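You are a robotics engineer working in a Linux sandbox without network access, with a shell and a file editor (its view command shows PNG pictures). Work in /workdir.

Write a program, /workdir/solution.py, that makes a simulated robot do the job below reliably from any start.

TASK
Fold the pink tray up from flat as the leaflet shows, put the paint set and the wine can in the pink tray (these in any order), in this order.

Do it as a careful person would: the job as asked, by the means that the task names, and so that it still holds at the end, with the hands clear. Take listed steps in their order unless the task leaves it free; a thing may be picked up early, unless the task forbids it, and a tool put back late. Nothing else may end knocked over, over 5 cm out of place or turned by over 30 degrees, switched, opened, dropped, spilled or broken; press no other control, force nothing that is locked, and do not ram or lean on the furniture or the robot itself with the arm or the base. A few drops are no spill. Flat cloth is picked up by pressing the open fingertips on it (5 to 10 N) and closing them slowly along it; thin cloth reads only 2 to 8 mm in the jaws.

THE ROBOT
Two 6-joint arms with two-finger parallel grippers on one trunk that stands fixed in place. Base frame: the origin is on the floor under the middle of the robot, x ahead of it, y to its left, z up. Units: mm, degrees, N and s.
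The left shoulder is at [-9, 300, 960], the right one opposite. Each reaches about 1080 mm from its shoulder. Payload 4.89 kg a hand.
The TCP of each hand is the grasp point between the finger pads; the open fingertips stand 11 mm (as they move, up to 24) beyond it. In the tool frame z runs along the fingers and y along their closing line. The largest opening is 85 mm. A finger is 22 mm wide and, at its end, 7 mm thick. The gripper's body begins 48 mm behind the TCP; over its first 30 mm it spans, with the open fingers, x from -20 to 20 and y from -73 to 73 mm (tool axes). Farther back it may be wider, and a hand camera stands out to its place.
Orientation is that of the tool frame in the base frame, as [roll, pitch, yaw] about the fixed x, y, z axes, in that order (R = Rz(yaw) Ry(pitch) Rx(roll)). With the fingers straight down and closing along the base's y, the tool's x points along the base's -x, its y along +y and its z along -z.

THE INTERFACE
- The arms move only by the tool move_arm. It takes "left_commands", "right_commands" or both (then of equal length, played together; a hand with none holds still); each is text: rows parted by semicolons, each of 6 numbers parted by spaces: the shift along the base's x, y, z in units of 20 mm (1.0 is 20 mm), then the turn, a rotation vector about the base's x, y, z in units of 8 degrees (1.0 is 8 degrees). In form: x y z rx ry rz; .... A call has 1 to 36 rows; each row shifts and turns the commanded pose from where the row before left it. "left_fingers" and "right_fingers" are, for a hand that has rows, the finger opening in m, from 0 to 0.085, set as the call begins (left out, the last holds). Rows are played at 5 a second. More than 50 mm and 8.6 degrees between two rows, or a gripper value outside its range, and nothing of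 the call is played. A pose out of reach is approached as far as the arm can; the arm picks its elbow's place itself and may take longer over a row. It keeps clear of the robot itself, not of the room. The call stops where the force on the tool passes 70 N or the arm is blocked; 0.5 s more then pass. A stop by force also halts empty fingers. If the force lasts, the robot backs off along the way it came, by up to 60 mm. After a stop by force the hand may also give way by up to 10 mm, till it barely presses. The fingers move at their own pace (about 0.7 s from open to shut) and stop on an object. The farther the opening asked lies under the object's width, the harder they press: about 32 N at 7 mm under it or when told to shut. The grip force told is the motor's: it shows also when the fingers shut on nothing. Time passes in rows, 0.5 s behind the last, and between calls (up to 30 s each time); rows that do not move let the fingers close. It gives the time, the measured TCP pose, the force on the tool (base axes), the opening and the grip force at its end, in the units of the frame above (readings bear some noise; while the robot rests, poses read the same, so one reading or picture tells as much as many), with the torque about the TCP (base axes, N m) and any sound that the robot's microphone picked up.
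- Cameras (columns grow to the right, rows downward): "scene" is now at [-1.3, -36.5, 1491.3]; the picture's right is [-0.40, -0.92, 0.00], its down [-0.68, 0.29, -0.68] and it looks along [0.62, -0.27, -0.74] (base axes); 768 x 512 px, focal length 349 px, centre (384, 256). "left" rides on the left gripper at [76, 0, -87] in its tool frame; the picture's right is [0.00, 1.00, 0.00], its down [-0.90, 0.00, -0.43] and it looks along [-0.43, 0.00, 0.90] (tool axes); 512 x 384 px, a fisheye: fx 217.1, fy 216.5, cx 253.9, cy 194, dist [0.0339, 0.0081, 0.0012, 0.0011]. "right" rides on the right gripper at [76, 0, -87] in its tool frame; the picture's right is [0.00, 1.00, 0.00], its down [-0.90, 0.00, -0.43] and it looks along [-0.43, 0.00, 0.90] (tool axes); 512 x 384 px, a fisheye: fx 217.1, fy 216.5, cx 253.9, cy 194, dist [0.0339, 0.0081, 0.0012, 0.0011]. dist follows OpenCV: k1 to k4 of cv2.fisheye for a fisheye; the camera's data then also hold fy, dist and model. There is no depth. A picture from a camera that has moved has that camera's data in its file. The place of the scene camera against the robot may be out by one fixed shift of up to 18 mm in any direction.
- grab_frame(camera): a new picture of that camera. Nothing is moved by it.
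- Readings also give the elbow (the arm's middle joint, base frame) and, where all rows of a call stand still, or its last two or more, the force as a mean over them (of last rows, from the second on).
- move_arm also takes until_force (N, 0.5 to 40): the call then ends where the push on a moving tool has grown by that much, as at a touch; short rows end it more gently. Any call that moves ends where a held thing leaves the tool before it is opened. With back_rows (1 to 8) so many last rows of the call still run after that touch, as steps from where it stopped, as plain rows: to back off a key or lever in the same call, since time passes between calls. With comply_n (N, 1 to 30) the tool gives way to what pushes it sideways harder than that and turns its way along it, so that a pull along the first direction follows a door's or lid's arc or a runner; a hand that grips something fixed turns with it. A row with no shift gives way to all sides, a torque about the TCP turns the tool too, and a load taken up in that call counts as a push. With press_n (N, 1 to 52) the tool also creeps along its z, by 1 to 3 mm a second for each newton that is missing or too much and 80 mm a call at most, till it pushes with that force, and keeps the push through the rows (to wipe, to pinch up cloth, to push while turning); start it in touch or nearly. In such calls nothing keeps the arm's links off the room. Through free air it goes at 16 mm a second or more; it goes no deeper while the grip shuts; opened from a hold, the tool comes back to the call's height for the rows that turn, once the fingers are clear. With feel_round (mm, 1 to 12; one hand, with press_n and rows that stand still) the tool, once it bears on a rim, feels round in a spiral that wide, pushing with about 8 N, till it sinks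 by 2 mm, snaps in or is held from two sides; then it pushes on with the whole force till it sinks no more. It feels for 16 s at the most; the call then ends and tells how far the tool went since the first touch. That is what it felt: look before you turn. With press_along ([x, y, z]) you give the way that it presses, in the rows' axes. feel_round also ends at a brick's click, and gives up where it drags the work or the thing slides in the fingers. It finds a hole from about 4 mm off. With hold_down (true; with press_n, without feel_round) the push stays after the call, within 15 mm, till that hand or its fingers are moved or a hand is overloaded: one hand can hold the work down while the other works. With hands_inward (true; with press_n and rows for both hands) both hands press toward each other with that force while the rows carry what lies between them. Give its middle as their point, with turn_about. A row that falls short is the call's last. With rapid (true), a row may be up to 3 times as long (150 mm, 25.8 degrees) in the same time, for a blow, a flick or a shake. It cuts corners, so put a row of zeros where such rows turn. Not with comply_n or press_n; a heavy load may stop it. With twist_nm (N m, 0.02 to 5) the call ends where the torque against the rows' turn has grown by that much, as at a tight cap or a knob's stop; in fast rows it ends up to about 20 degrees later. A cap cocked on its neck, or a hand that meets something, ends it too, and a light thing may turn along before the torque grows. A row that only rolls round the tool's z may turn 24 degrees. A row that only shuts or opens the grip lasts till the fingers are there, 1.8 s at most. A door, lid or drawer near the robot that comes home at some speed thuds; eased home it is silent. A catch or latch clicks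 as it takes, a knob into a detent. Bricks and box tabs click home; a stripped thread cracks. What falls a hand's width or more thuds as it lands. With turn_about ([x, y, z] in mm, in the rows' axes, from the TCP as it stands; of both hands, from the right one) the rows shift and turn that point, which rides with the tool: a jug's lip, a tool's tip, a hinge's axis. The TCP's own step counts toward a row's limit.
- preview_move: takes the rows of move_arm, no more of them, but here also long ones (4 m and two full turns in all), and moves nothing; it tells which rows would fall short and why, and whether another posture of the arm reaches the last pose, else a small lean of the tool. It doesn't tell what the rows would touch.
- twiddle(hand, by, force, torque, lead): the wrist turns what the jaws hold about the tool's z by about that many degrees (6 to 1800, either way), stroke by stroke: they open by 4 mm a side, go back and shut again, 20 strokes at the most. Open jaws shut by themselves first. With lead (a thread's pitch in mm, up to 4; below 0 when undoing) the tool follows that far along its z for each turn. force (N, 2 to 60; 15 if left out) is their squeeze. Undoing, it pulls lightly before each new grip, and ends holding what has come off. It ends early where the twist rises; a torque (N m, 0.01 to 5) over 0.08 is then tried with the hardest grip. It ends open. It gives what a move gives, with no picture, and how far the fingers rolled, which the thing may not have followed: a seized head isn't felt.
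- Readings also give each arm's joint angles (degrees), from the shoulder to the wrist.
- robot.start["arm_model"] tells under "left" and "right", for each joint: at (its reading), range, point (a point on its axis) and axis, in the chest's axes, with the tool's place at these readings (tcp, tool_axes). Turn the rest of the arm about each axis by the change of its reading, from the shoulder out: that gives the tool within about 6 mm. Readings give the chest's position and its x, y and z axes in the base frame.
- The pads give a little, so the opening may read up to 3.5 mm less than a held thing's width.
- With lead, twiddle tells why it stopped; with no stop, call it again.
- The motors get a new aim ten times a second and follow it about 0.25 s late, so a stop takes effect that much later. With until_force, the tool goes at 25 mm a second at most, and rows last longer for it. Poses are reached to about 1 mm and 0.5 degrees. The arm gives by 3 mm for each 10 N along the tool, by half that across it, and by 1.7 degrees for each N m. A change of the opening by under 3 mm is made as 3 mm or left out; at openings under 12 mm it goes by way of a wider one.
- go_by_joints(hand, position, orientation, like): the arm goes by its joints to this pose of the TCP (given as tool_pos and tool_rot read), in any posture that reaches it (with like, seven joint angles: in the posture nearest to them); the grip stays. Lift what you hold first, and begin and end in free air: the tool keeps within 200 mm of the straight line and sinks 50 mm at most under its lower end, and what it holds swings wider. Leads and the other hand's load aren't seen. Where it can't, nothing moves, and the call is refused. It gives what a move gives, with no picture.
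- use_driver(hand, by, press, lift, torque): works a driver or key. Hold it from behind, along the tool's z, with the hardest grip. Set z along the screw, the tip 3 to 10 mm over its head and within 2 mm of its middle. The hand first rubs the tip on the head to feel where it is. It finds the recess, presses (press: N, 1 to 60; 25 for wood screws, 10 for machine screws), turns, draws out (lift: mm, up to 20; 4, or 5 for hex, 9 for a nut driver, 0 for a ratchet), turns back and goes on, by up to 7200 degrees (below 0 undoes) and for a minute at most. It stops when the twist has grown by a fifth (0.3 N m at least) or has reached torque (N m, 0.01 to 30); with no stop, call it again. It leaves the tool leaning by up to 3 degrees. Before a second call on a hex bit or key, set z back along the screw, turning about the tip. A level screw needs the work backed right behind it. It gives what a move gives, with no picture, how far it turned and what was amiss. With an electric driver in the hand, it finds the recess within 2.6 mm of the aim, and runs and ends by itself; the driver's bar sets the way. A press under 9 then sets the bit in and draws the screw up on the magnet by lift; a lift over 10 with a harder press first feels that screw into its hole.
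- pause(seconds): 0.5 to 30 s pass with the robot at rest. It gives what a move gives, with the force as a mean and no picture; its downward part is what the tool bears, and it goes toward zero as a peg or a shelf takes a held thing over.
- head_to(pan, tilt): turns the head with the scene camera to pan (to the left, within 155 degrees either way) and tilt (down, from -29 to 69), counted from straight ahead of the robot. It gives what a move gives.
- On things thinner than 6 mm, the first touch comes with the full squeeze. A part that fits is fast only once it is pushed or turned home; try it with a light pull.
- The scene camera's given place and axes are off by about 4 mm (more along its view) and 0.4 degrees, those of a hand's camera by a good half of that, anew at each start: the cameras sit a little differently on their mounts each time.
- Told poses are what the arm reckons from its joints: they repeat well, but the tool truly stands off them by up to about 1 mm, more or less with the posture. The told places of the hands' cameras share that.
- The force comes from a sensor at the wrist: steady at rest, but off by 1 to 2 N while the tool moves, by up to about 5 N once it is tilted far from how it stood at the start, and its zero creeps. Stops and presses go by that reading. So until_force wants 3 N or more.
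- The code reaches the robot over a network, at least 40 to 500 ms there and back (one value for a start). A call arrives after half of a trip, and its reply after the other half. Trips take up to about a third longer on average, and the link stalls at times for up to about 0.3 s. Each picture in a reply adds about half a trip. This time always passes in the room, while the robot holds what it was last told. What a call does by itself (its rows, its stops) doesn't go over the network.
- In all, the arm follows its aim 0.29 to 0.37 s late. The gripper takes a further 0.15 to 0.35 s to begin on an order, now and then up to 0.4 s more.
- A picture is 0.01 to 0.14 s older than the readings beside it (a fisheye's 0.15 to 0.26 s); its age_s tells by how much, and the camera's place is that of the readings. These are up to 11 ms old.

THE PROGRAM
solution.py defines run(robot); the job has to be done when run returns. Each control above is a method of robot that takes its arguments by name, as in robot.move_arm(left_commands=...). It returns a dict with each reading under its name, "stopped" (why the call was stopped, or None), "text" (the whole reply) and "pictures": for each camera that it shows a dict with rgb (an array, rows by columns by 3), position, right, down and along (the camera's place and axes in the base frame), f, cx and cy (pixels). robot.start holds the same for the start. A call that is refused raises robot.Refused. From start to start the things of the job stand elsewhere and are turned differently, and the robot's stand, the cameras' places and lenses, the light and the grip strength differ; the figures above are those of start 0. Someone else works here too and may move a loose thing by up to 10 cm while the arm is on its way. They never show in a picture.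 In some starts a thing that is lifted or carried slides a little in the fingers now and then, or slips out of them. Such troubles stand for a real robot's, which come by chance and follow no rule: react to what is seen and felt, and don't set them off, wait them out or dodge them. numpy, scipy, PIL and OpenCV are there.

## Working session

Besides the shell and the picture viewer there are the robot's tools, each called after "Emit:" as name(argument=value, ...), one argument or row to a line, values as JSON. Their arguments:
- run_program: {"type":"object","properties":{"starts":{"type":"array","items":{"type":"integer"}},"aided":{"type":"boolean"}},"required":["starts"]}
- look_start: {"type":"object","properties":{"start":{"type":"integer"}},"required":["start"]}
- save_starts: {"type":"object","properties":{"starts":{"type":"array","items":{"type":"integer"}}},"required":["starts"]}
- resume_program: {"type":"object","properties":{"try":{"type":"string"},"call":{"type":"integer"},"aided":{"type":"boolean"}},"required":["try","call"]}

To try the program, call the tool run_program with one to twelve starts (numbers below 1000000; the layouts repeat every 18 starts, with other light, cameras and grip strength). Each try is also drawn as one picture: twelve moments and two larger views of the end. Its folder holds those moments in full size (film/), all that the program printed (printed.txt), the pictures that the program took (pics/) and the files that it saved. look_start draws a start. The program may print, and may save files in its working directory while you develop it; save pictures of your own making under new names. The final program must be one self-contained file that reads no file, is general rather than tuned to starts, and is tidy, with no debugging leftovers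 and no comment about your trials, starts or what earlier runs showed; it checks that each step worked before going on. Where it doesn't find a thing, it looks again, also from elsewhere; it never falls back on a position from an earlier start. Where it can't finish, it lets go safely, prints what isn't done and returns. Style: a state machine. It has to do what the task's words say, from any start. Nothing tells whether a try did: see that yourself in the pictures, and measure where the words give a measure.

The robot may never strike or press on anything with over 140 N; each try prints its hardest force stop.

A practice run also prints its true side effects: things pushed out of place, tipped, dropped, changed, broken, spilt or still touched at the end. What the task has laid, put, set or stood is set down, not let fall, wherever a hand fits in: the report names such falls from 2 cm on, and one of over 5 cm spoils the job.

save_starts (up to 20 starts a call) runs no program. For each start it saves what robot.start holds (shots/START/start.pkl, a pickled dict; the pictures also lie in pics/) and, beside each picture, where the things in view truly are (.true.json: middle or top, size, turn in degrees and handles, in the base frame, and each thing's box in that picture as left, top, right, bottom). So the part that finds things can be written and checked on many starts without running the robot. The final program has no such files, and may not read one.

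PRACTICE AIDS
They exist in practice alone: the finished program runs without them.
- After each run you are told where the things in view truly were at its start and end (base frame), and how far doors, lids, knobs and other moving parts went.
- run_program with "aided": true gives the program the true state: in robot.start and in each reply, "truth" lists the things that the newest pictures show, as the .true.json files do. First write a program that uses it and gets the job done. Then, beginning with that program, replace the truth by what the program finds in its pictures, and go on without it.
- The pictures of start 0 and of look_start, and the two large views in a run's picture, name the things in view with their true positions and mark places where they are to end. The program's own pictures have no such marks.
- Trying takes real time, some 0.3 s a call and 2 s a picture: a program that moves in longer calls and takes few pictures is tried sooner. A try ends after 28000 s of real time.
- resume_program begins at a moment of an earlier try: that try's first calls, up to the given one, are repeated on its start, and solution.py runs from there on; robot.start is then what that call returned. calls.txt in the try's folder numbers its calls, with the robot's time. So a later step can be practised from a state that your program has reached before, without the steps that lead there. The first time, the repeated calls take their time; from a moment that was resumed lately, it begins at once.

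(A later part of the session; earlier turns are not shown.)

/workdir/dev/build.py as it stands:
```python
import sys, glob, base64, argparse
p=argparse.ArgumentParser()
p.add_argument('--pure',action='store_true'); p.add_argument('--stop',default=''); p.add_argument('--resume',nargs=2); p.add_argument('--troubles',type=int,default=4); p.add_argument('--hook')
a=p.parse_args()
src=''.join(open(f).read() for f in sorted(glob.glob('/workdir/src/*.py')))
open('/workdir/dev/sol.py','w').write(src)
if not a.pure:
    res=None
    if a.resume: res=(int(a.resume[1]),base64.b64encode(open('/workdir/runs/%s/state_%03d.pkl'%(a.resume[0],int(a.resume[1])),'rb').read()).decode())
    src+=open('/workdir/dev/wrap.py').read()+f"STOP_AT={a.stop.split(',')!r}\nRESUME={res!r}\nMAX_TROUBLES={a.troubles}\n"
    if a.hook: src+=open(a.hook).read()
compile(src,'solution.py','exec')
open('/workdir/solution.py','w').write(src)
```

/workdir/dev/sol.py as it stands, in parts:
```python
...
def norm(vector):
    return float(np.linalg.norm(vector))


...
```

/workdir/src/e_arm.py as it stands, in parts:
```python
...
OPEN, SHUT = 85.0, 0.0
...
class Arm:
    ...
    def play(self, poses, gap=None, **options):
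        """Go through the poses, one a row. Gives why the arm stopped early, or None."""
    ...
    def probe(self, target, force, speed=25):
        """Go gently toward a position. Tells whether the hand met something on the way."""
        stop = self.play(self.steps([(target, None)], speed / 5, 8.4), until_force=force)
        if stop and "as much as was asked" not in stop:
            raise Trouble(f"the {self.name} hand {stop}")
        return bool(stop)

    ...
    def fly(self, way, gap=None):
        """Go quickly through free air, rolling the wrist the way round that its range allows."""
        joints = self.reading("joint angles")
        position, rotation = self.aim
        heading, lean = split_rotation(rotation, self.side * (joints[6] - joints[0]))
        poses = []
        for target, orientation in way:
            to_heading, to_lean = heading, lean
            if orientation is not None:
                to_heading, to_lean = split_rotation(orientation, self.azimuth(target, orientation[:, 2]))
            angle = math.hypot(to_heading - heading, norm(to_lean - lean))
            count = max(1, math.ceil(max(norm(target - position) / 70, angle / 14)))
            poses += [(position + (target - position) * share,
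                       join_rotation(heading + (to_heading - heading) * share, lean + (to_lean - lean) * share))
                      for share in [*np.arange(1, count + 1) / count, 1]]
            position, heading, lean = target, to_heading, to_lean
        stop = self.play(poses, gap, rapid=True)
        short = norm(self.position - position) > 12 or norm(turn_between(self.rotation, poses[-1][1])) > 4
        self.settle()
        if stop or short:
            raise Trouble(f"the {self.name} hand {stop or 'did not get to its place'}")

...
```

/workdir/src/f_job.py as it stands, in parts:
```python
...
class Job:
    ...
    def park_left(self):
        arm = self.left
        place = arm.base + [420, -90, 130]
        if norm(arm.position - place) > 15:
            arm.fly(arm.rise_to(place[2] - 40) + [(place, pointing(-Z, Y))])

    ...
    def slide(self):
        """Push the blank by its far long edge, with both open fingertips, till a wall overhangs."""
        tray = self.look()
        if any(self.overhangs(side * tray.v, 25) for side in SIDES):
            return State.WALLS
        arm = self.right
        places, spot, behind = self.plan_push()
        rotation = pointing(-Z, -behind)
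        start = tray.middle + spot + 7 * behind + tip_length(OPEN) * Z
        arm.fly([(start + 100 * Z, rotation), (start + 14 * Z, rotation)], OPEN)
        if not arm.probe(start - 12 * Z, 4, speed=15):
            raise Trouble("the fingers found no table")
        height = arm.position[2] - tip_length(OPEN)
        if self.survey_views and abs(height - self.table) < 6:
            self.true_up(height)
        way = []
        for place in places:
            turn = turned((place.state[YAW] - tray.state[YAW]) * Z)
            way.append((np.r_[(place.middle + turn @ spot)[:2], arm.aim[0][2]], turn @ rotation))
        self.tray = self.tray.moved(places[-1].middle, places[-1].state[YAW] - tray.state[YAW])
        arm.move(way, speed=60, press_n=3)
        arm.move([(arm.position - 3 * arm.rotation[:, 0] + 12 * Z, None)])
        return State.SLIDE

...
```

View /tmp/a.png

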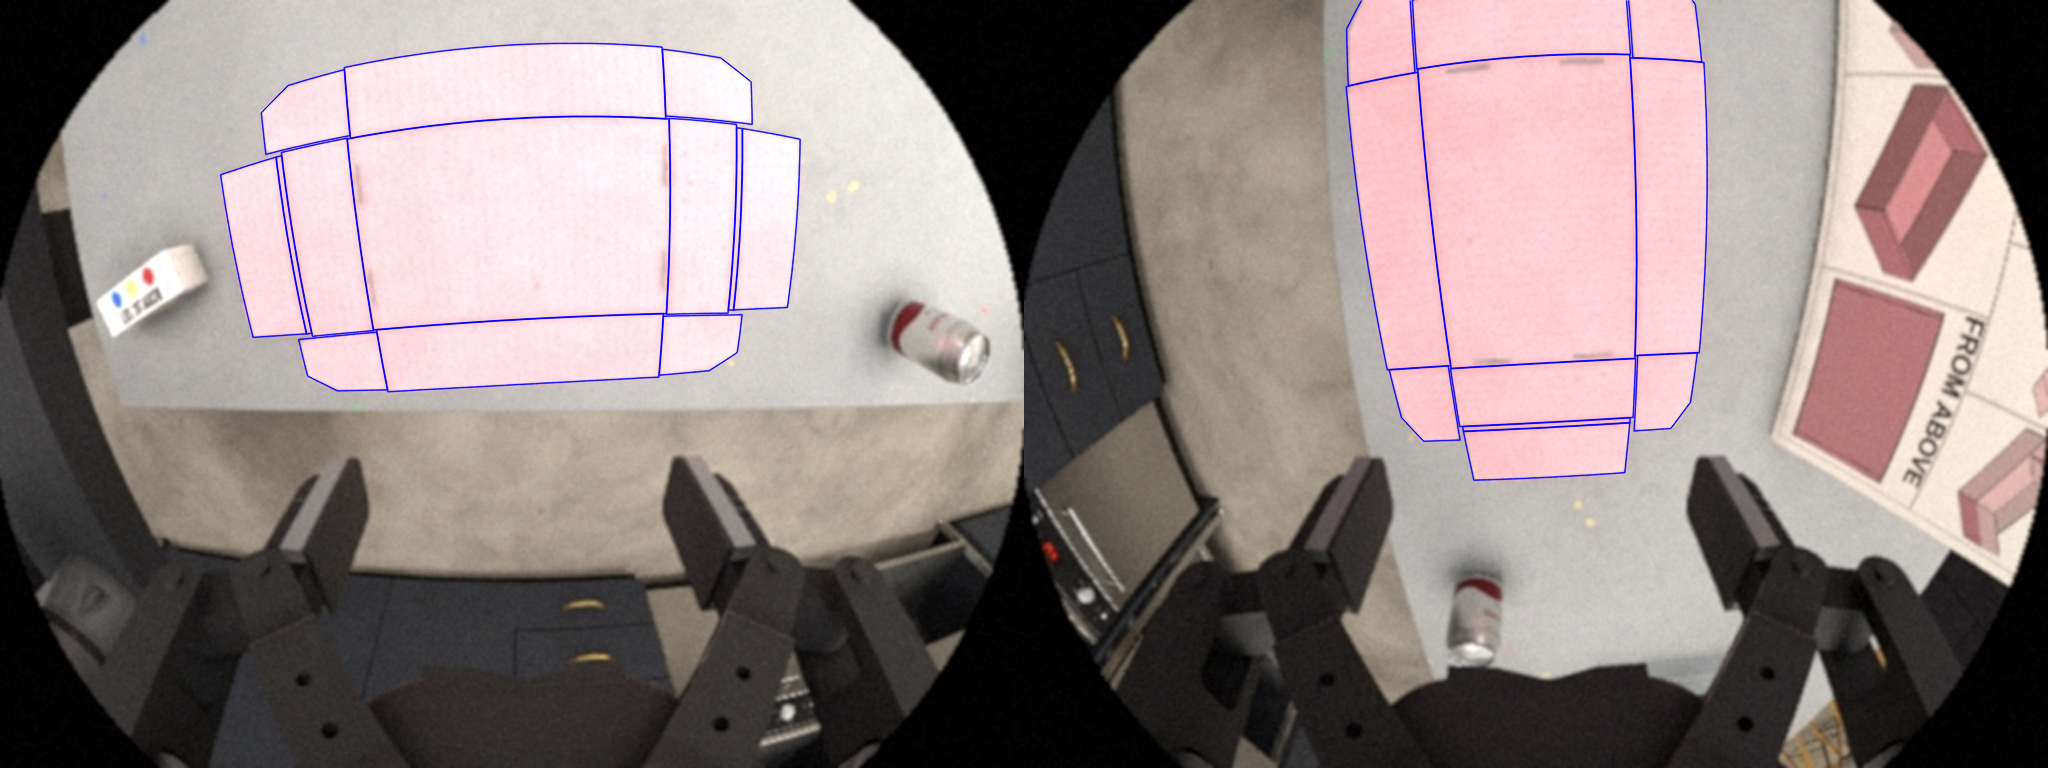

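```bash
cd /workdir; python - <<'EOF'
import re
def sub(f,a,b):
    s=open(f).read(); assert s.count(a)==1,(f,a,s.count(a)); open(f,'w').write(s.replace(a,b))
sub('src/f_job.py',"(start + 14 * Z, rotation)], OPEN)\n        if not arm.probe(start - 12 * Z, 4, speed=15):","(start + 16 * Z, rotation)], OPEN)\n        if not arm.probe(start - 18 * Z, 4, speed=15):")
sub('src/f_job.py',"if self.survey_views and abs(height - self.table) < 6:","if self.survey_views:")
sub('src/e_arm.py',"""        stop = self.play(poses, gap, rapid=True)
        short = norm(self.position - position) > 12 or""","""        stop = self.play(poses + poses[-1:], gap, rapid=True)
        short = norm(self.position - position) > 25 or""")
sub('src/f_job.py',"if norm(arm.position - place) > 15:","if norm(arm.position - place) > 30:")
EOF
cat > dev/ed.py <<'EOF'
def sub(f,a,b):
    f='/workdir/src/'+f
    s=open(f).read(); assert s.count(a)==1,(f,a,s.count(a)); open(f,'w').write(s.replace(a,b))
def between(f,a,b,new):
    f='/workdir/src/'+f
    s=open(f).read(); assert s.count(a)==1,(f,a,s.count(a)); i=s.index(a); j=s.index(b,i+1) if b else len(s); open(f,'w').write(s[:i]+new+s[j:])
EOF
python dev/build.py --troubles 2
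```

```text
(no output)
```

Emit:
run_program(
  starts=[5,0,2],
  aided=true,
)

```text
start 5: the program ran to its end; ended at 649 s after 269 calls; force stops 0; side effects: none; picture: runs/029_start5/film.png
truly, at the start (base frame, mm): pink tray middle [637.0, 0.0, 741.0], turned -177.0 degrees; paint set middle [333.0, -28.0, 758.0], turned -162.0 degrees; pink tray inside top [637.0, -4.0, 742.0], turned -177.0 degrees; wine can middle [1004.0, -59.0, 787.0], turned -161.0 degrees; leaflet middle [612.0, 318.0, 873.0], turned -2.0 degrees; pink tray right front ear middle [491.0, 87.0, 741.0], turned to -0.0 degrees (shut 90.0, open 0.0); pink tray front wall middle [631.0, 97.0, 741.0], turned to -0.0 degrees (shut 90.0, open 0.0); pink tray back wall middle [643.0, -96.0, 741.0], turned to -0.0 degrees (shut 90.0, open 0.0); pink tray right outer wall middle [500.0, -8.0, 741.0], turned to 0.0 degrees (shut 90.0, open 0.0); pink tray right wall top middle [472.0, -10.0, 741.0], turned to -0.0 degrees (shut 90.0, open 0.0); pink tray right back ear middle [503.0, -103.0, 741.0], turned to -0.0 degrees (shut 90.0, open 0.0); pink tray left front ear middle [771.0, 104.0, 741.0], turned to -0.0 degrees (shut 90.0, open 0.0); pink tray right inner wall middle [444.0, -11.0, 741.0], turned to -0.0 degrees (shut 90.0, open 0.0); pink tray left back ear middle [783.0, -86.0, 741.0], turned to -0.0 degrees (shut 90.0, open 0.0); pink tray left outer wall middle [774.0, 9.0, 741.0], turned to 0.0 degrees (shut 90.0, open 0.0); pink tray left wall top middle [802.0, 10.0, 741.0], turned to -0.0 degrees (shut 90.0, open 0.0)
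truly, at the end (base frame, mm): pink tray middle [653.0, -11.0, 741.0], turned 91.0 degrees; paint set middle [656.0, -42.0, 760.0], turned -179.0 degrees; pink tray inside top [649.0, -11.0, 742.0], turned 91.0 degrees; wine can middle [652.0, 38.0, 789.0], turned -141.0 degrees; pink tray left wall top middle [655.0, -120.0, 793.0], turned to 88.6 degrees (shut 90.0, open 0.0); pink tray left outer wall middle [655.0, -122.0, 767.0], turned to 89.5 degrees (shut 90.0, open 0.0); pink tray left inner wall middle [655.0, -117.0, 767.0], turned to 90.6 degrees (shut 90.0, open 0.0); pink tray left back ear middle [616.0, -121.0, 765.0], turned to 89.6 degrees (shut 90.0, open 0.0); pink tray left front ear middle [695.0, -119.0, 766.0], turned to 89.6 degrees (shut 90.0, open 0.0); pink tray back wall middle [582.0, -13.0, 767.0], turned to 90.2 degrees (shut 90.0, open 0.0); pink tray front wall middle [724.0, -10.0, 767.0], turned to 89.3 degrees (shut 90.0, open 0.0); leaflet middle [612.0, 318.0, 873.0], turned -2.0 degrees; pink tray right wall top middle [651.0, 98.0, 793.0], turned to 88.7 degrees (shut 90.0, open 0.0); pink tray right inner wall middle [651.0, 95.0, 767.0], turned to 90.5 degrees (shut 90.0, open 0.0); pink tray right outer wall middle [651.0, 100.0, 767.0], turned to 89.5 degrees (shut 90.0, open 0.0); pink tray right back ear middle [612.0, 97.0, 765.0], turned to 89.6 degrees (shut 90.0, open 0.0)
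truly, parts that move: pink tray right front ear turns from 90 (shut) to 0 (open) degrees: -0 at the start, -27.7 to 148.5 on the way, 89.6 at the end; pink tray front wall turns from 90 (shut) to 0 (open) degrees: -0 at the start, -0.1 to 149.9 on the way, 89.3 at the end; pink tray back wall turns from 90 (shut) to 0 (open) degrees: -0 at the start, -0 to 150.9 on the way, 90.2 at the end; pink tray right outer wall turns from 90 (shut) to 0 (open) degrees: 0 at the start, -1.3 to 89.9 on the way, 89.5 at the end; pink tray right wall top turns from 90 (shut) to 0 (open) degrees: -0 at the start, -0 to 100.9 on the way, 88.7 at the end; pink tray right back ear turns from 90 (shut) to 0 (open) degrees: -0 at the start, -31.2 to 144.5 on the way, 89.6 at the end; pink tray left front ear turns from 90 (shut) to 0 (open) degrees: -0 at the start, -27.7 to 145.7 on the way, 89.6 at the end; pink tray right inner wall turns from 90 (shut) to 0 (open) degrees: -0 at the start, -0 to 107.8 on the way, 90.5 at the end
The tray is folded and loaded.

start 0: the program ran to its end; ended at 558 s after 239 calls; force stops 0; side effects: none; picture: runs/029_start0/film.png
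truly, at the start (base frame, mm): pink tray middle [683.0, -288.0, 741.0], turned 122.0 degrees; paint set middle [457.0, -98.0, 758.0], turned -148.0 degrees; pink tray inside top [679.0, -291.0, 742.0], turned 122.0 degrees; wine can middle [930.0, -568.0, 787.0], turned 149.0 degrees; pink tray right inner wall middle [579.0, -125.0, 741.0], turned to -0.0 degrees (shut 90.0, open 0.0); pink tray right wall top middle [594.0, -149.0, 741.0], turned to -0.0 degrees (shut 90.0, open 0.0); pink tray right outer wall middle [609.0, -173.0, 741.0], turned to 0.0 degrees (shut 90.0, open 0.0); pink tray right front ear middle [688.0, -119.0, 741.0], turned to -0.0 degrees (shut 90.0, open 0.0); pink tray left back ear middle [677.0, -458.0, 741.0], turned to -0.0 degrees (shut 90.0, open 0.0); pink tray right back ear middle [527.0, -221.0, 741.0], turned to -0.0 degrees (shut 90.0, open 0.0); pink tray back wall middle [601.0, -340.0, 741.0], turned to -0.0 degrees (shut 90.0, open 0.0); pink tray left inner wall middle [786.0, -451.0, 741.0], turned to -0.0 degrees (shut 90.0, open 0.0); pink tray left wall top middle [771.0, -428.0, 741.0], turned to -0.0 degrees (shut 90.0, open 0.0); pink tray left outer wall middle [756.0, -404.0, 741.0], turned to 0.0 degrees (shut 90.0, open 0.0); pink tray front wall middle [765.0, -236.0, 741.0], turned to -0.0 degrees (shut 90.0, open 0.0)
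truly, at the end (base frame, mm): pink tray middle [583.0, -316.0, 741.0], turned 46.0 degrees; paint set middle [561.0, -341.0, 760.0], turned 135.0 degrees; pink tray inside top [581.0, -313.0, 742.0], turned 46.0 degrees; wine can middle [619.0, -281.0, 789.0], turned 169.0 degrees; pink tray left wall top middle [507.0, -394.0, 793.0], turned to 88.4 degrees (shut 90.0, open 0.0); pink tray left outer wall middle [506.0, -395.0, 767.0], turned to 89.5 degrees (shut 90.0, open 0.0); pink tray left inner wall middle [509.0, -392.0, 767.0], turned to 90.8 degrees (shut 90.0, open 0.0); pink tray left back ear middle [479.0, -366.0, 766.0], turned to 89.6 degrees (shut 90.0, open 0.0); pink tray left front ear middle [536.0, -421.0, 766.0], turned to 89.6 degrees (shut 90.0, open 0.0); pink tray back wall middle [533.0, -266.0, 767.0], turned to 89.6 degrees (shut 90.0, open 0.0); pink tray front wall middle [634.0, -366.0, 767.0], turned to 89.3 degrees (shut 90.0, open 0.0); pink tray right wall top middle [660.0, -238.0, 793.0], turned to 89.0 degrees (shut 90.0, open 0.0); pink tray right inner wall middle [657.0, -240.0, 767.0], turned to 90.2 degrees (shut 90.0, open 0.0); pink tray right outer wall middle [661.0, -237.0, 767.0], turned to 89.5 degrees (shut 90.0, open 0.0); pink tray right back ear middle [631.0, -211.0, 766.0], turned to 89.6 degrees (shut 90.0, open 0.0); pink tray right front ear middle [688.0, -266.0, 766.0], turned to 89.6 degrees (shut 90.0, open 0.0)
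truly, parts that move: pink tray right inner wall turns from 90 (shut) to 0 (open) degrees: -0 at the start, -0 to 106.4 on the way, 90.2 at the end; pink tray right wall top turns from 90 (shut) to 0 (open) degrees: -0 at the start, -0 to 101.2 on the way, 89 at the end; pink tray right outer wall turns from 90 (shut) to 0 (open) degrees: 0 at the start, -0.5 to 89.8 on the way, 89.5 at the end; pink tray right front ear turns from 90 (shut) to 0 (open) degrees: -0 at the start, -35.5 to 153.7 on the way, 89.6 at the end; pink tray left back ear turns from 90 (shut) to 0 (open) degrees: -0 at the start, -28.3 to 150.3 on the way, 89.6 at the end; pink tray right back ear turns from 90 (shut) to 0 (open) degrees: -0 at the start, -28.3 to 144.9 on the way, 89.6 at the end; pink tray back wall turns from 90 (shut) to 0 (open) degrees: -0 at the start, -0 to 150.3 on the way, 89.6 at the end; pink tray left inner wall turns from 90 (shut) to 0 (open) degrees: -0 at the start, -0 to 106.8 on the way, 90.8 at the end
The tray is folded and loaded.

start 2: the program ran to its end; ended at 595 s after 239 calls; force stops 0; side effects: none; picture: runs/029_start2/film.png
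truly, at the start (base frame, mm): pink tray middle [657.0, -210.0, 741.0], turned -31.0 degrees; paint set middle [380.0, -258.0, 758.0], turned 45.0 degrees; pink tray inside top [659.0, -207.0, 742.0], turned -31.0 degrees; wine can middle [980.0, -186.0, 787.0], turned -60.0 degrees; leaflet middle [590.0, 170.0, 873.0], turned 8.0 degrees; pink tray left back ear middle [587.0, -56.0, 741.0], turned to 0.0 degrees (shut 90.0, open 0.0); pink tray left inner wall middle [492.0, -110.0, 741.0], turned to 0.0 degrees (shut 90.0, open 0.0); pink tray left wall top middle [516.0, -124.0, 741.0], turned to 0.0 degrees (shut 90.0, open 0.0); pink tray left outer wall middle [540.0, -139.0, 741.0], turned to 0.0 degrees (shut 90.0, open 0.0); pink tray front wall middle [607.0, -293.0, 741.0], turned to 0.0 degrees (shut 90.0, open 0.0); pink tray back wall middle [708.0, -127.0, 741.0], turned to 0.0 degrees (shut 90.0, open 0.0); pink tray left front ear middle [488.0, -219.0, 741.0], turned to 0.0 degrees (shut 90.0, open 0.0); pink tray right front ear middle [727.0, -365.0, 741.0], turned to 0.0 degrees (shut 90.0, open 0.0); pink tray right outer wall middle [774.0, -281.0, 741.0], turned to 0.0 degrees (shut 90.0, open 0.0); pink tray right wall top middle [798.0, -296.0, 741.0], turned to 0.0 degrees (shut 90.0, open 0.0); pink tray right back ear middle [826.0, -201.0, 741.0], turned to 0.0 degrees (shut 90.0, open 0.0)
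truly, at the end (base frame, mm): pink tray middle [665.0, -212.0, 741.0], turned 90.0 degrees; paint set middle [667.0, -243.0, 760.0], turned 0.0 degrees; pink tray inside top [661.0, -212.0, 742.0], turned 90.0 degrees; wine can middle [665.0, -162.0, 789.0], turned -51.0 degrees; pink tray left wall top middle [666.0, -321.0, 793.0], turned to 88.6 degrees (shut 90.0, open 0.0); pink tray left outer wall middle [666.0, -323.0, 767.0], turned to 89.5 degrees (shut 90.0, open 0.0); pink tray left inner wall middle [666.0, -318.0, 767.0], turned to 90.6 degrees (shut 90.0, open 0.0); pink tray left back ear middle [626.0, -321.0, 766.0], turned to 89.6 degrees (shut 90.0, open 0.0); pink tray left front ear middle [705.0, -320.0, 766.0], turned to 89.6 degrees (shut 90.0, open 0.0); pink tray back wall middle [594.0, -212.0, 767.0], turned to 89.3 degrees (shut 90.0, open 0.0); pink tray front wall middle [736.0, -212.0, 767.0], turned to 89.6 degrees (shut 90.0, open 0.0); leaflet middle [590.0, 170.0, 873.0], turned 8.0 degrees; pink tray right wall top middle [665.0, -103.0, 793.0], turned to 88.7 degrees (shut 90.0, open 0.0); pink tray right inner wall middle [665.0, -106.0, 767.0], turned to 90.5 degrees (shut 90.0, open 0.0); pink tray right outer wall middle [665.0, -101.0, 767.0], turned to 89.5 degrees (shut 90.0, open 0.0); pink tray right back ear middle [625.0, -103.0, 766.0], turned to 89.6 degrees (shut 90.0, open 0.0)
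truly, parts that move: pink tray left back ear turns from 90 (shut) to 0 (open) degrees: 0 at the start, -32.5 to 154 on the way, 89.6 at the end; pink tray left inner wall turns from 90 (shut) to 0 (open) degrees: 0 at the start, 0 to 106.5 on the way, 90.6 at the end; pink tray left wall top turns from 90 (shut) to 0 (open) degrees: 0 at the start, 0 to 104.2 on the way, 88.6 at the end; pink tray left outer wall turns from 90 (shut) to 0 (open) degrees: 0 at the start, -2 to 90.5 on the way, 89.5 at the end; pink tray front wall turns from 90 (shut) to 0 (open) degrees: 0 at the start, 0 to 150.6 on the way, 89.6 at the end; pink tray back wall turns from 90 (shut) to 0 (open) degrees: 0 at the start, 0 to 151.2 on the way, 89.3 at the end; pink tray left front ear turns from 90 (shut) to 0 (open) degrees: 0 at the start, -29.4 to 144.2 on the way, 89.6 at the end; pink tray right front ear turns from 90 (shut) to 0 (open) degrees: 0 at the start, -29.4 to 151.5 on the way, 89.6 at the end
The tray is folded and loaded.
```

```bash
cd /workdir; for s in 5 0 2; do echo == $s; grep -E "^STATE|TROUBLE|READ|TRUE|TRUTH|CAN|PAINT|EDGE|LEAF|PUSH|STATION|click" runs/029_start$s/log.txt | cut -c1-150 | awk '/^STATE/{printf "%s | ", $2" "$5; next} {print}' | head -90; done | head -110
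```

```text
== 5
survey 0 |   EDGE 1.2s ([637.0, -147.0, 746.0], np.float64(0.25))
  LEAFLET 1.3s ([607.0, 319.0, 746.0], np.float64(-1.75)) true ([612.0, 318.0, 873.0], -2.0)
  PAINT 2.5s ([333.0, -29.0, 746.0], 198) true ([333.0, -28.0, 758.0], -162.0)
  CAN 0.2s [1004.0, -60.0, 746.0] true ([1004.0, -59.0, 787.0], -161.0)
slide 10 |   READ 0.2s [636.1, -0.3, 746.4, 3.6] [0, 0, 0, 0, 0, 0, 0, 0, 0, 0, 0, 0]
  TRUE      [637.0, 0.0, 741.0, 3.0] [0, 0, 0, 0, 0, 0, 0, 0, 0, 0, 0, 0]
  STATION [636.0, -85.0, 746.0] inset 62
  PUSH 0.5s [636.0, -85.0, 746.0, 0.0] clear 30
slide 16 |   READ 0.1s [636.9, -86.5, 739.9, 0.7] [0, 0, 0, 0, 0, 0, 0, 0, 0, 0, 0, 0]
  TRUE      [638.0, -86.0, 741.0, 1.0] [0, 0, 0, 0, 0, 0, 0, 0, 0, 0, 0, 0]
walls 18 |   READ 0.2s [637.0, -86.3, 739.9, 0.7] [0, 0, 0, 0, 0, 0, 0, 0, 0, 0, 0, 0]
  TRUE      [638.0, -86.0, 741.0, 1.0] [0, 0, 0, 0, 0, 0, 0, 0, 0, 0, 0, 0]
walls 31 |   READ 0.3s [637.3, -86.5, 739.9, 0.7] [88, 0, -11, 0, -12, 0, 0, 0, 0, 0, 0, 0]
  TRUE      [638.0, -86.0, 741.0, 0.0] [87, 0, -14, 0, -14, 0, 0, 0, 0, 0, 0, 0]
  PAINT 0.6s ([345.0, -33.0, 746.0], 198) true ([333.0, -28.0, 758.0], -162.0)
  CAN 0.1s [996.0, -60.0, 746.0] true ([1004.0, -59.0, 787.0], -161.0)
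  STATION [647.0, -85.0, 740.0] inset 62
walls 40 |   READ 0.2s [647.1, -85.6, 739.9, 180.5] [89, 0, -12, 0, -13, 0, 0, 0, 0, 0, 0, 0]
  TRUE      [648.0, -85.0, 741.0, 180.0] [87, 0, -14, 0, -14, 0, 0, 0, 0, 0, 0, 0]
walls 53 |   READ 0.3s [647.7, -86.0, 739.9, 180.5] [89, 87, -13, -11, -13, -10, 0, 0, 0, 0, 0, 0]
  TRUE      [648.0, -85.0, 741.0, 180.0] [87, 86, -14, -12, -14, -12, 0, 0, 0, 0, 0, 0]
ears 55 |   READ 0.3s [647.6, -86.0, 739.9, 180.5] [89, 87, -13, -11, -13, -10, 0, 0, 0, 0, 0, 0]
  TRUE      [648.0, -85.0, 741.0, 180.0] [87, 86, -14, -12, -14, -12, 0, 0, 0, 0, 0, 0]
  PAINT 0.7s ([346.0, -33.0, 746.0], 198) true ([333.0, -28.0, 758.0], -162.0)
  CAN 0.1s [997.0, -60.0, 746.0] true ([1004.0, -59.0, 787.0], -161.0)
  STATION [648.0, -85.0, 740.0] inset 62
ears 64 |   READ 0.3s [646.0, -84.9, 739.9, 270.8] [87, 88, -11, -10, -13, -12, 0, 0, 0, 0, 0, 0]
  TRUE      [646.0, -83.0, 741.0, 271.0] [87, 86, -14, -12, -14, -12, 0, 0, 0, 0, 0, 0]
ears 83 |   READ 0.4s [647.6, -83.8, 739.9, 271.1] [88, 87, -11, -11, 85, 85, 0, 0, 0, 0, 0, 0]
  TRUE      [647.0, -84.0, 741.0, 271.0] [87, 86, -14, -12, 84, 84, 0, 0, 0, -2, 0, 0]
  PAINT 0.9s None true ([333.0, -28.0, 758.0], -162.0)
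  PAINT 0.9s ([334.0, -29.0, 746.0], 198) true ([333.0, -28.0, 758.0], -162.0)
  CAN 0.1s [995.0, -60.0, 746.0] true ([1004.0, -59.0, 787.0], -161.0)
  STATION [648.0, -85.0, 740.0] inset 62
ears 92 |   READ 0.3s [646.8, -86.5, 739.9, 451.0] [88, 88, -13, -11, 82, 80, 0, 0, 0, 0, 0, 0]
  TRUE      [647.0, -85.0, 741.0, 451.0] [86, 87, -14, -12, 84, 84, 0, 0, 0, 0, 0, 0]
ears 111 |   READ 0.3s [648.8, -86.6, 739.9, 451.4] [89, 87, 87, 89, 82, 79, 0, 0, 0, 0, 0, 0]
  TRUE      [648.0, -86.0, 741.0, 451.0] [87, 86, 83, 86, 84, 84, 0, 0, 0, 0, 0, 0]
end_walls 113 |   READ 0.3s [648.5, -86.6, 739.9, 451.4] [88, 87, 87, 91, 83, 78, 0, 0, 0, 0, 0, 0]
  TRUE      [648.0, -86.0, 741.0, 451.0] [87, 86, 83, 86, 84, 84, 0, 0, 0, 0, 0, 0]
end_walls 154 |   READ 0.3s [650.5, -88.2, 739.9, 451.6] [87, 87, 87, 91, 82, 79, 90, 56, 33, 0, 0, 0]
  TRUE      [651.0, -87.0, 741.0, 452.0] [86, 86, 90, 90, 84, 84, 90, 73, 105, 0, 0, 0]
   #175 t441 end_walls/press_tabs/probe r 8 [653.2, -196.3, 817.8] [180.0, -0.0, -178.0] F [0.0, 0.0, 2.0] g 0.0 j6 7 click, click STOP stopped in row
end_walls 178 |   READ 0.2s [652.5, -88.9, 739.9, 452.0] [88, 88, 90, 90, 81, 77, 90, 90, 90, 0, 0, 0]
  TRUE      [652.0, -88.0, 741.0, 452.0] [87, 87, 90, 90, 84, 84, 90, 89, 90, 0, 0, 0]
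  PAINT 1.0s None true ([333.0, -28.0, 758.0], -162.0)
  PAINT 1.0s ([333.0, -29.0, 746.0], 198) true ([333.0, -28.0, 758.0], -162.0)
  CAN 0.1s [996.0, -60.0, 746.0] true ([1004.0, -59.0, 787.0], -161.0)
  STATION [653.0, -85.0, 740.0] inset 62
end_walls 187 |   READ 0.2s [652.6, -85.4, 739.9, 630.7] [91, 90, 90, 90, 84, 84, 90, 90, 90, 0, 0, 0]
  TRUE      [652.0, -86.0, 741.0, 631.0] [90, 87, 90, 90, 84, 83, 90, 89, 90, 0, 0, 0]
   #219 t546 end_walls/press_tabs/probe r 8 [654.1, -194.0, 818.0] [180.0, -0.0, -179.0] F [0.0, -0.0, 1.0] g 0.0 j6 8 click, click STOP stopped in ro
end_walls 222 |   READ 0.2s [655.1, -86.5, 739.9, 631.1] [91, 93, 90, 90, 90, 90, 90, 90, 90, 90, 90, 90]
  TRUE      [654.0, -87.0, 741.0, 631.0] [89, 89, 90, 90, 90, 90, 90, 89, 90, 90, 89, 91]
set_back 224 |   READ 0.2s [655.1, -86.6, 739.9, 631.1] [91, 92, 90, 90, 90, 90, 90, 90, 90, 90, 90, 90]
  TRUE      [654.0, -87.0, 741.0, 631.0] [89, 89, 90, 90, 90, 90, 90, 89, 90, 90, 89, 91]
set_back 231 |   READ 0.2s [653.7, -11.0, 739.9, 631.3] [92, 93, 90, 90, 90, 90, 90, 90, 90, 90, 90, 90]
  TRUE      [653.0, -11.0, 741.0, 631.0] [90, 89, 90, 90, 90, 90, 90, 89, 90, 90, 89, 91]
load_paint_set 233 |   READ 0.2s [653.5, -11.0, 739.9, 631.3] [92, 93, 90, 90, 90, 90, 90, 90, 90, 90, 90, 90]
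  TRUE      [653.0, -11.0, 741.0, 631.0] [90, 89, 90, 90, 90, 90, 90, 89, 90, 90, 89, 91]
  PAINT 0.8s ([332.0, -28.0, 740.0], 198) true ([333.0, -28.0, 758.0], -162.0)
  PAINT 0.8s ([331.0, -27.0, 740.0], 198) true ([333.0, -28.0, 758.0], -162.0)
      TRUTH moved paint set [333.0, -26.0, 758.0] -> [656.0, -43.0, 835.0] yaw -179.0 tilt 0
      TRUTH moved paint set [656.0, -43.0, 835.0] -> [656.0, -42.0, 784.0] yaw -179.0 tilt 0
      TRUTH moved paint set [656.0, -42.0, 784.0] -> [656.0, -42.0, 760.0] yaw -179.0 tilt 0
load_paint_set 247 |   READ 0.2s [653.9, -10.9, 739.9, 631.3] [92, 93, 90, 90, 90, 90, 90, 90, 90, 90, 90, 90]
  TRUE      [653.0, -11.0, 741.0, 631.0] [90, 89, 90, 90, 90, 90, 90, 89, 90, 90, 89, 91]
  PAINT 0.9s ([656.0, -41.0, 740.0], 180) true ([656.0, -42.0, 760.0], -179.0)
  PAINT 1.0s ([656.0, -42.0, 740.0], 180) true ([656.0, -42.0, 760.0], -179.0)
load_can 253 |   READ 0.2s [653.8, -11.1, 739.9, 631.4] [92, 93, 90, 90, 90, 90, 90, 90, 90, 90, 90, 90]
  TRUE      [653.0, -11.0, 741.0, 631.0] [90, 89, 90, 90, 90, 90, 90, 89, 90, 90, 89, 91]
  CANGRIP 0.7s right [21.0, 30.0, 0.0]
  CAN 0.1s [1005.0, -58.0, 740.0] true ([1004.0, -59.0, 787.0], -161.0)
  CANGRIP 0.6s right [21.0, 34.0, 0.0]
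  CAN 0.1s [1005.0, -57.0, 740.0] true ([1004.0, -59.0, 787.0], -161.0)
      TRUTH moved wine can [1004.0, -58.0, 787.0] -> [651.0, 37.0, 865.0] yaw -141.0 tilt 0
      TRUTH moved wine can [651.0, 37.0, 865.0] -> [651.0, 38.0, 813.0] yaw -141.0 tilt 0
      TRUTH moved wine can [651.0, 38.0, 813.0] -> [652.0, 38.0, 789.0] yaw -141.0 tilt 0
check 266 |   READ 0.2s [653.5, -11.0, 739.9, 631.3] [92, 93, 90, 90, 90, 90, 90, 90, 90, 90, 90, 90]
  TRUE      [653.0, -11.0, 741.0, 631.0] [90, 89, 90, 90, 90, 90, 90, 89, 90, 90, 89, 91]
== 0
survey 0 |   EDGE 1.2s ([521.0, -448.0, 739.0], np.float64(-45.0))
  LEAFLET 1.1s ([935.0, -169.0, 739.0], np.float64(-50.25)) true ([934.0, -170.0, 873.0], -50.0)
  PAINT 2.7s ([455.0, -97.0, 739.0], 213) true ([457.0, -98.0, 758.0], -148.0)
  CAN 0.1s [929.0, -570.0, 739.0] true ([930.0, -568.0, 787.0], 149.0)
slide 10 |   READ 0.1s [681.4, -288.5, 739.5, -57.7] [0, 0, 0, 0, 0, 0, 0, 0, 0, 0, 0, 0]
  TRUE      [683.0, -288.0, 741.0, -58.0] [0, 0, 0, 0, 0, 0, 0, 0, 0, 0, 0, 0]
  STATION [530.0, -369.0, 739.0] inset 62
  PUSH 0.6s [530.0, -369.0, 739.0, -45.0] clear 22
slide 16 |   READ 0.1s [546.0, -385.8, 738.9, -45.2] [0, 0, 0, 0, 0, 0, 0, 0, 0, 0, 0, 0]
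  TRUE      [547.0, -386.0, 741.0, -45.0] [0, 0, 0, 0, 0, 0, 0, 0, 0, 0, 0, 0]
walls 18 |   READ 0.1s [545.9, -385.9, 738.9, -45.2] [0, 0, 0, 0, 0, 0, 0, 0, 0, 0, 0, 0]
  TRUE      [547.0, -386.0, 741.0, -45.0] [0, 0, 0, 0, 0, 0, 0, 0, 0, 0, 0, 0]
walls 31 |   READ 0.3s [546.2, -386.1, 738.9, -45.3] [88, 0, -12, 0, -11, 0, 0, 0, 0, 0, 0, 0]
  TRUE      [548.0, -386.0, 741.0, -45.0] [86, 0, -12, 0, -12, 0, 0, 0, 0, 0, 0, 0]
  PAINT 0.8s ([457.0, -101.0, 739.0], 213) true ([457.0, -98.0, 758.0], -148.0)
  CAN 0.1s [929.0, -569.0, 739.0] true ([930.0, -568.0, 787.0], 149.0)
  STATION [532.0, -372.0, 739.0] inset 62
walls 40 |   READ 0.2s [531.5, -370.6, 738.9, 135.1] [88, 0, -11, 0, -12, 0, 0, 0, 0, 0, 0, 0]
  TRUE      [533.0, -371.0, 741.0, 135.0] [86, 0, -12, 0, -12, 0, 0, 0, 0, 0, 0, 0]
walls 53 |   READ 0.4s [532.1, -371.4, 738.9, 135.0] [88, 89, -11, -14, -12, -16, 0, 0, 0, 0, 0, 0]
  TRUE      [533.0, -371.0, 741.0, 135.0] [86, 87, -12, -16, -12, -16, 0, 0, 0, 0, 0, 0]
ears 55 |   READ 0.2s [532.2, -371.3, 738.9, 135.0] [88, 89, -11, -14, -12, -17, 0, 0, 0, 0, 0, 0]
  TRUE      [533.0, -371.0, 741.0, 135.0] [86, 87, -12, -16, -12, -16, 0, 0, 0, 0, 0, 0]
  PAINT 1.0s ([458.0, -102.0, 739.0], 213) true ([457.0, -98.0, 758.0], -148.0)
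  CAN 0.1s [929.0, -569.0, 739.0] true ([930.0, -568.0, 787.0], 149.0)
  STATION [532.0, -371.0, 739.0] inset 62
ears 64 |   READ 0.2s [531.6, -370.2, 738.9, 225.2] [88, 88, -11, -14, -11, -15, 0, 0, 0, 0, 0, 0]
  TRUE      [533.0, -370.0, 741.0, 225.0] [86, 87, -12, -16, -12, -16, 0, 0, 0, 0, 0, 0]
```

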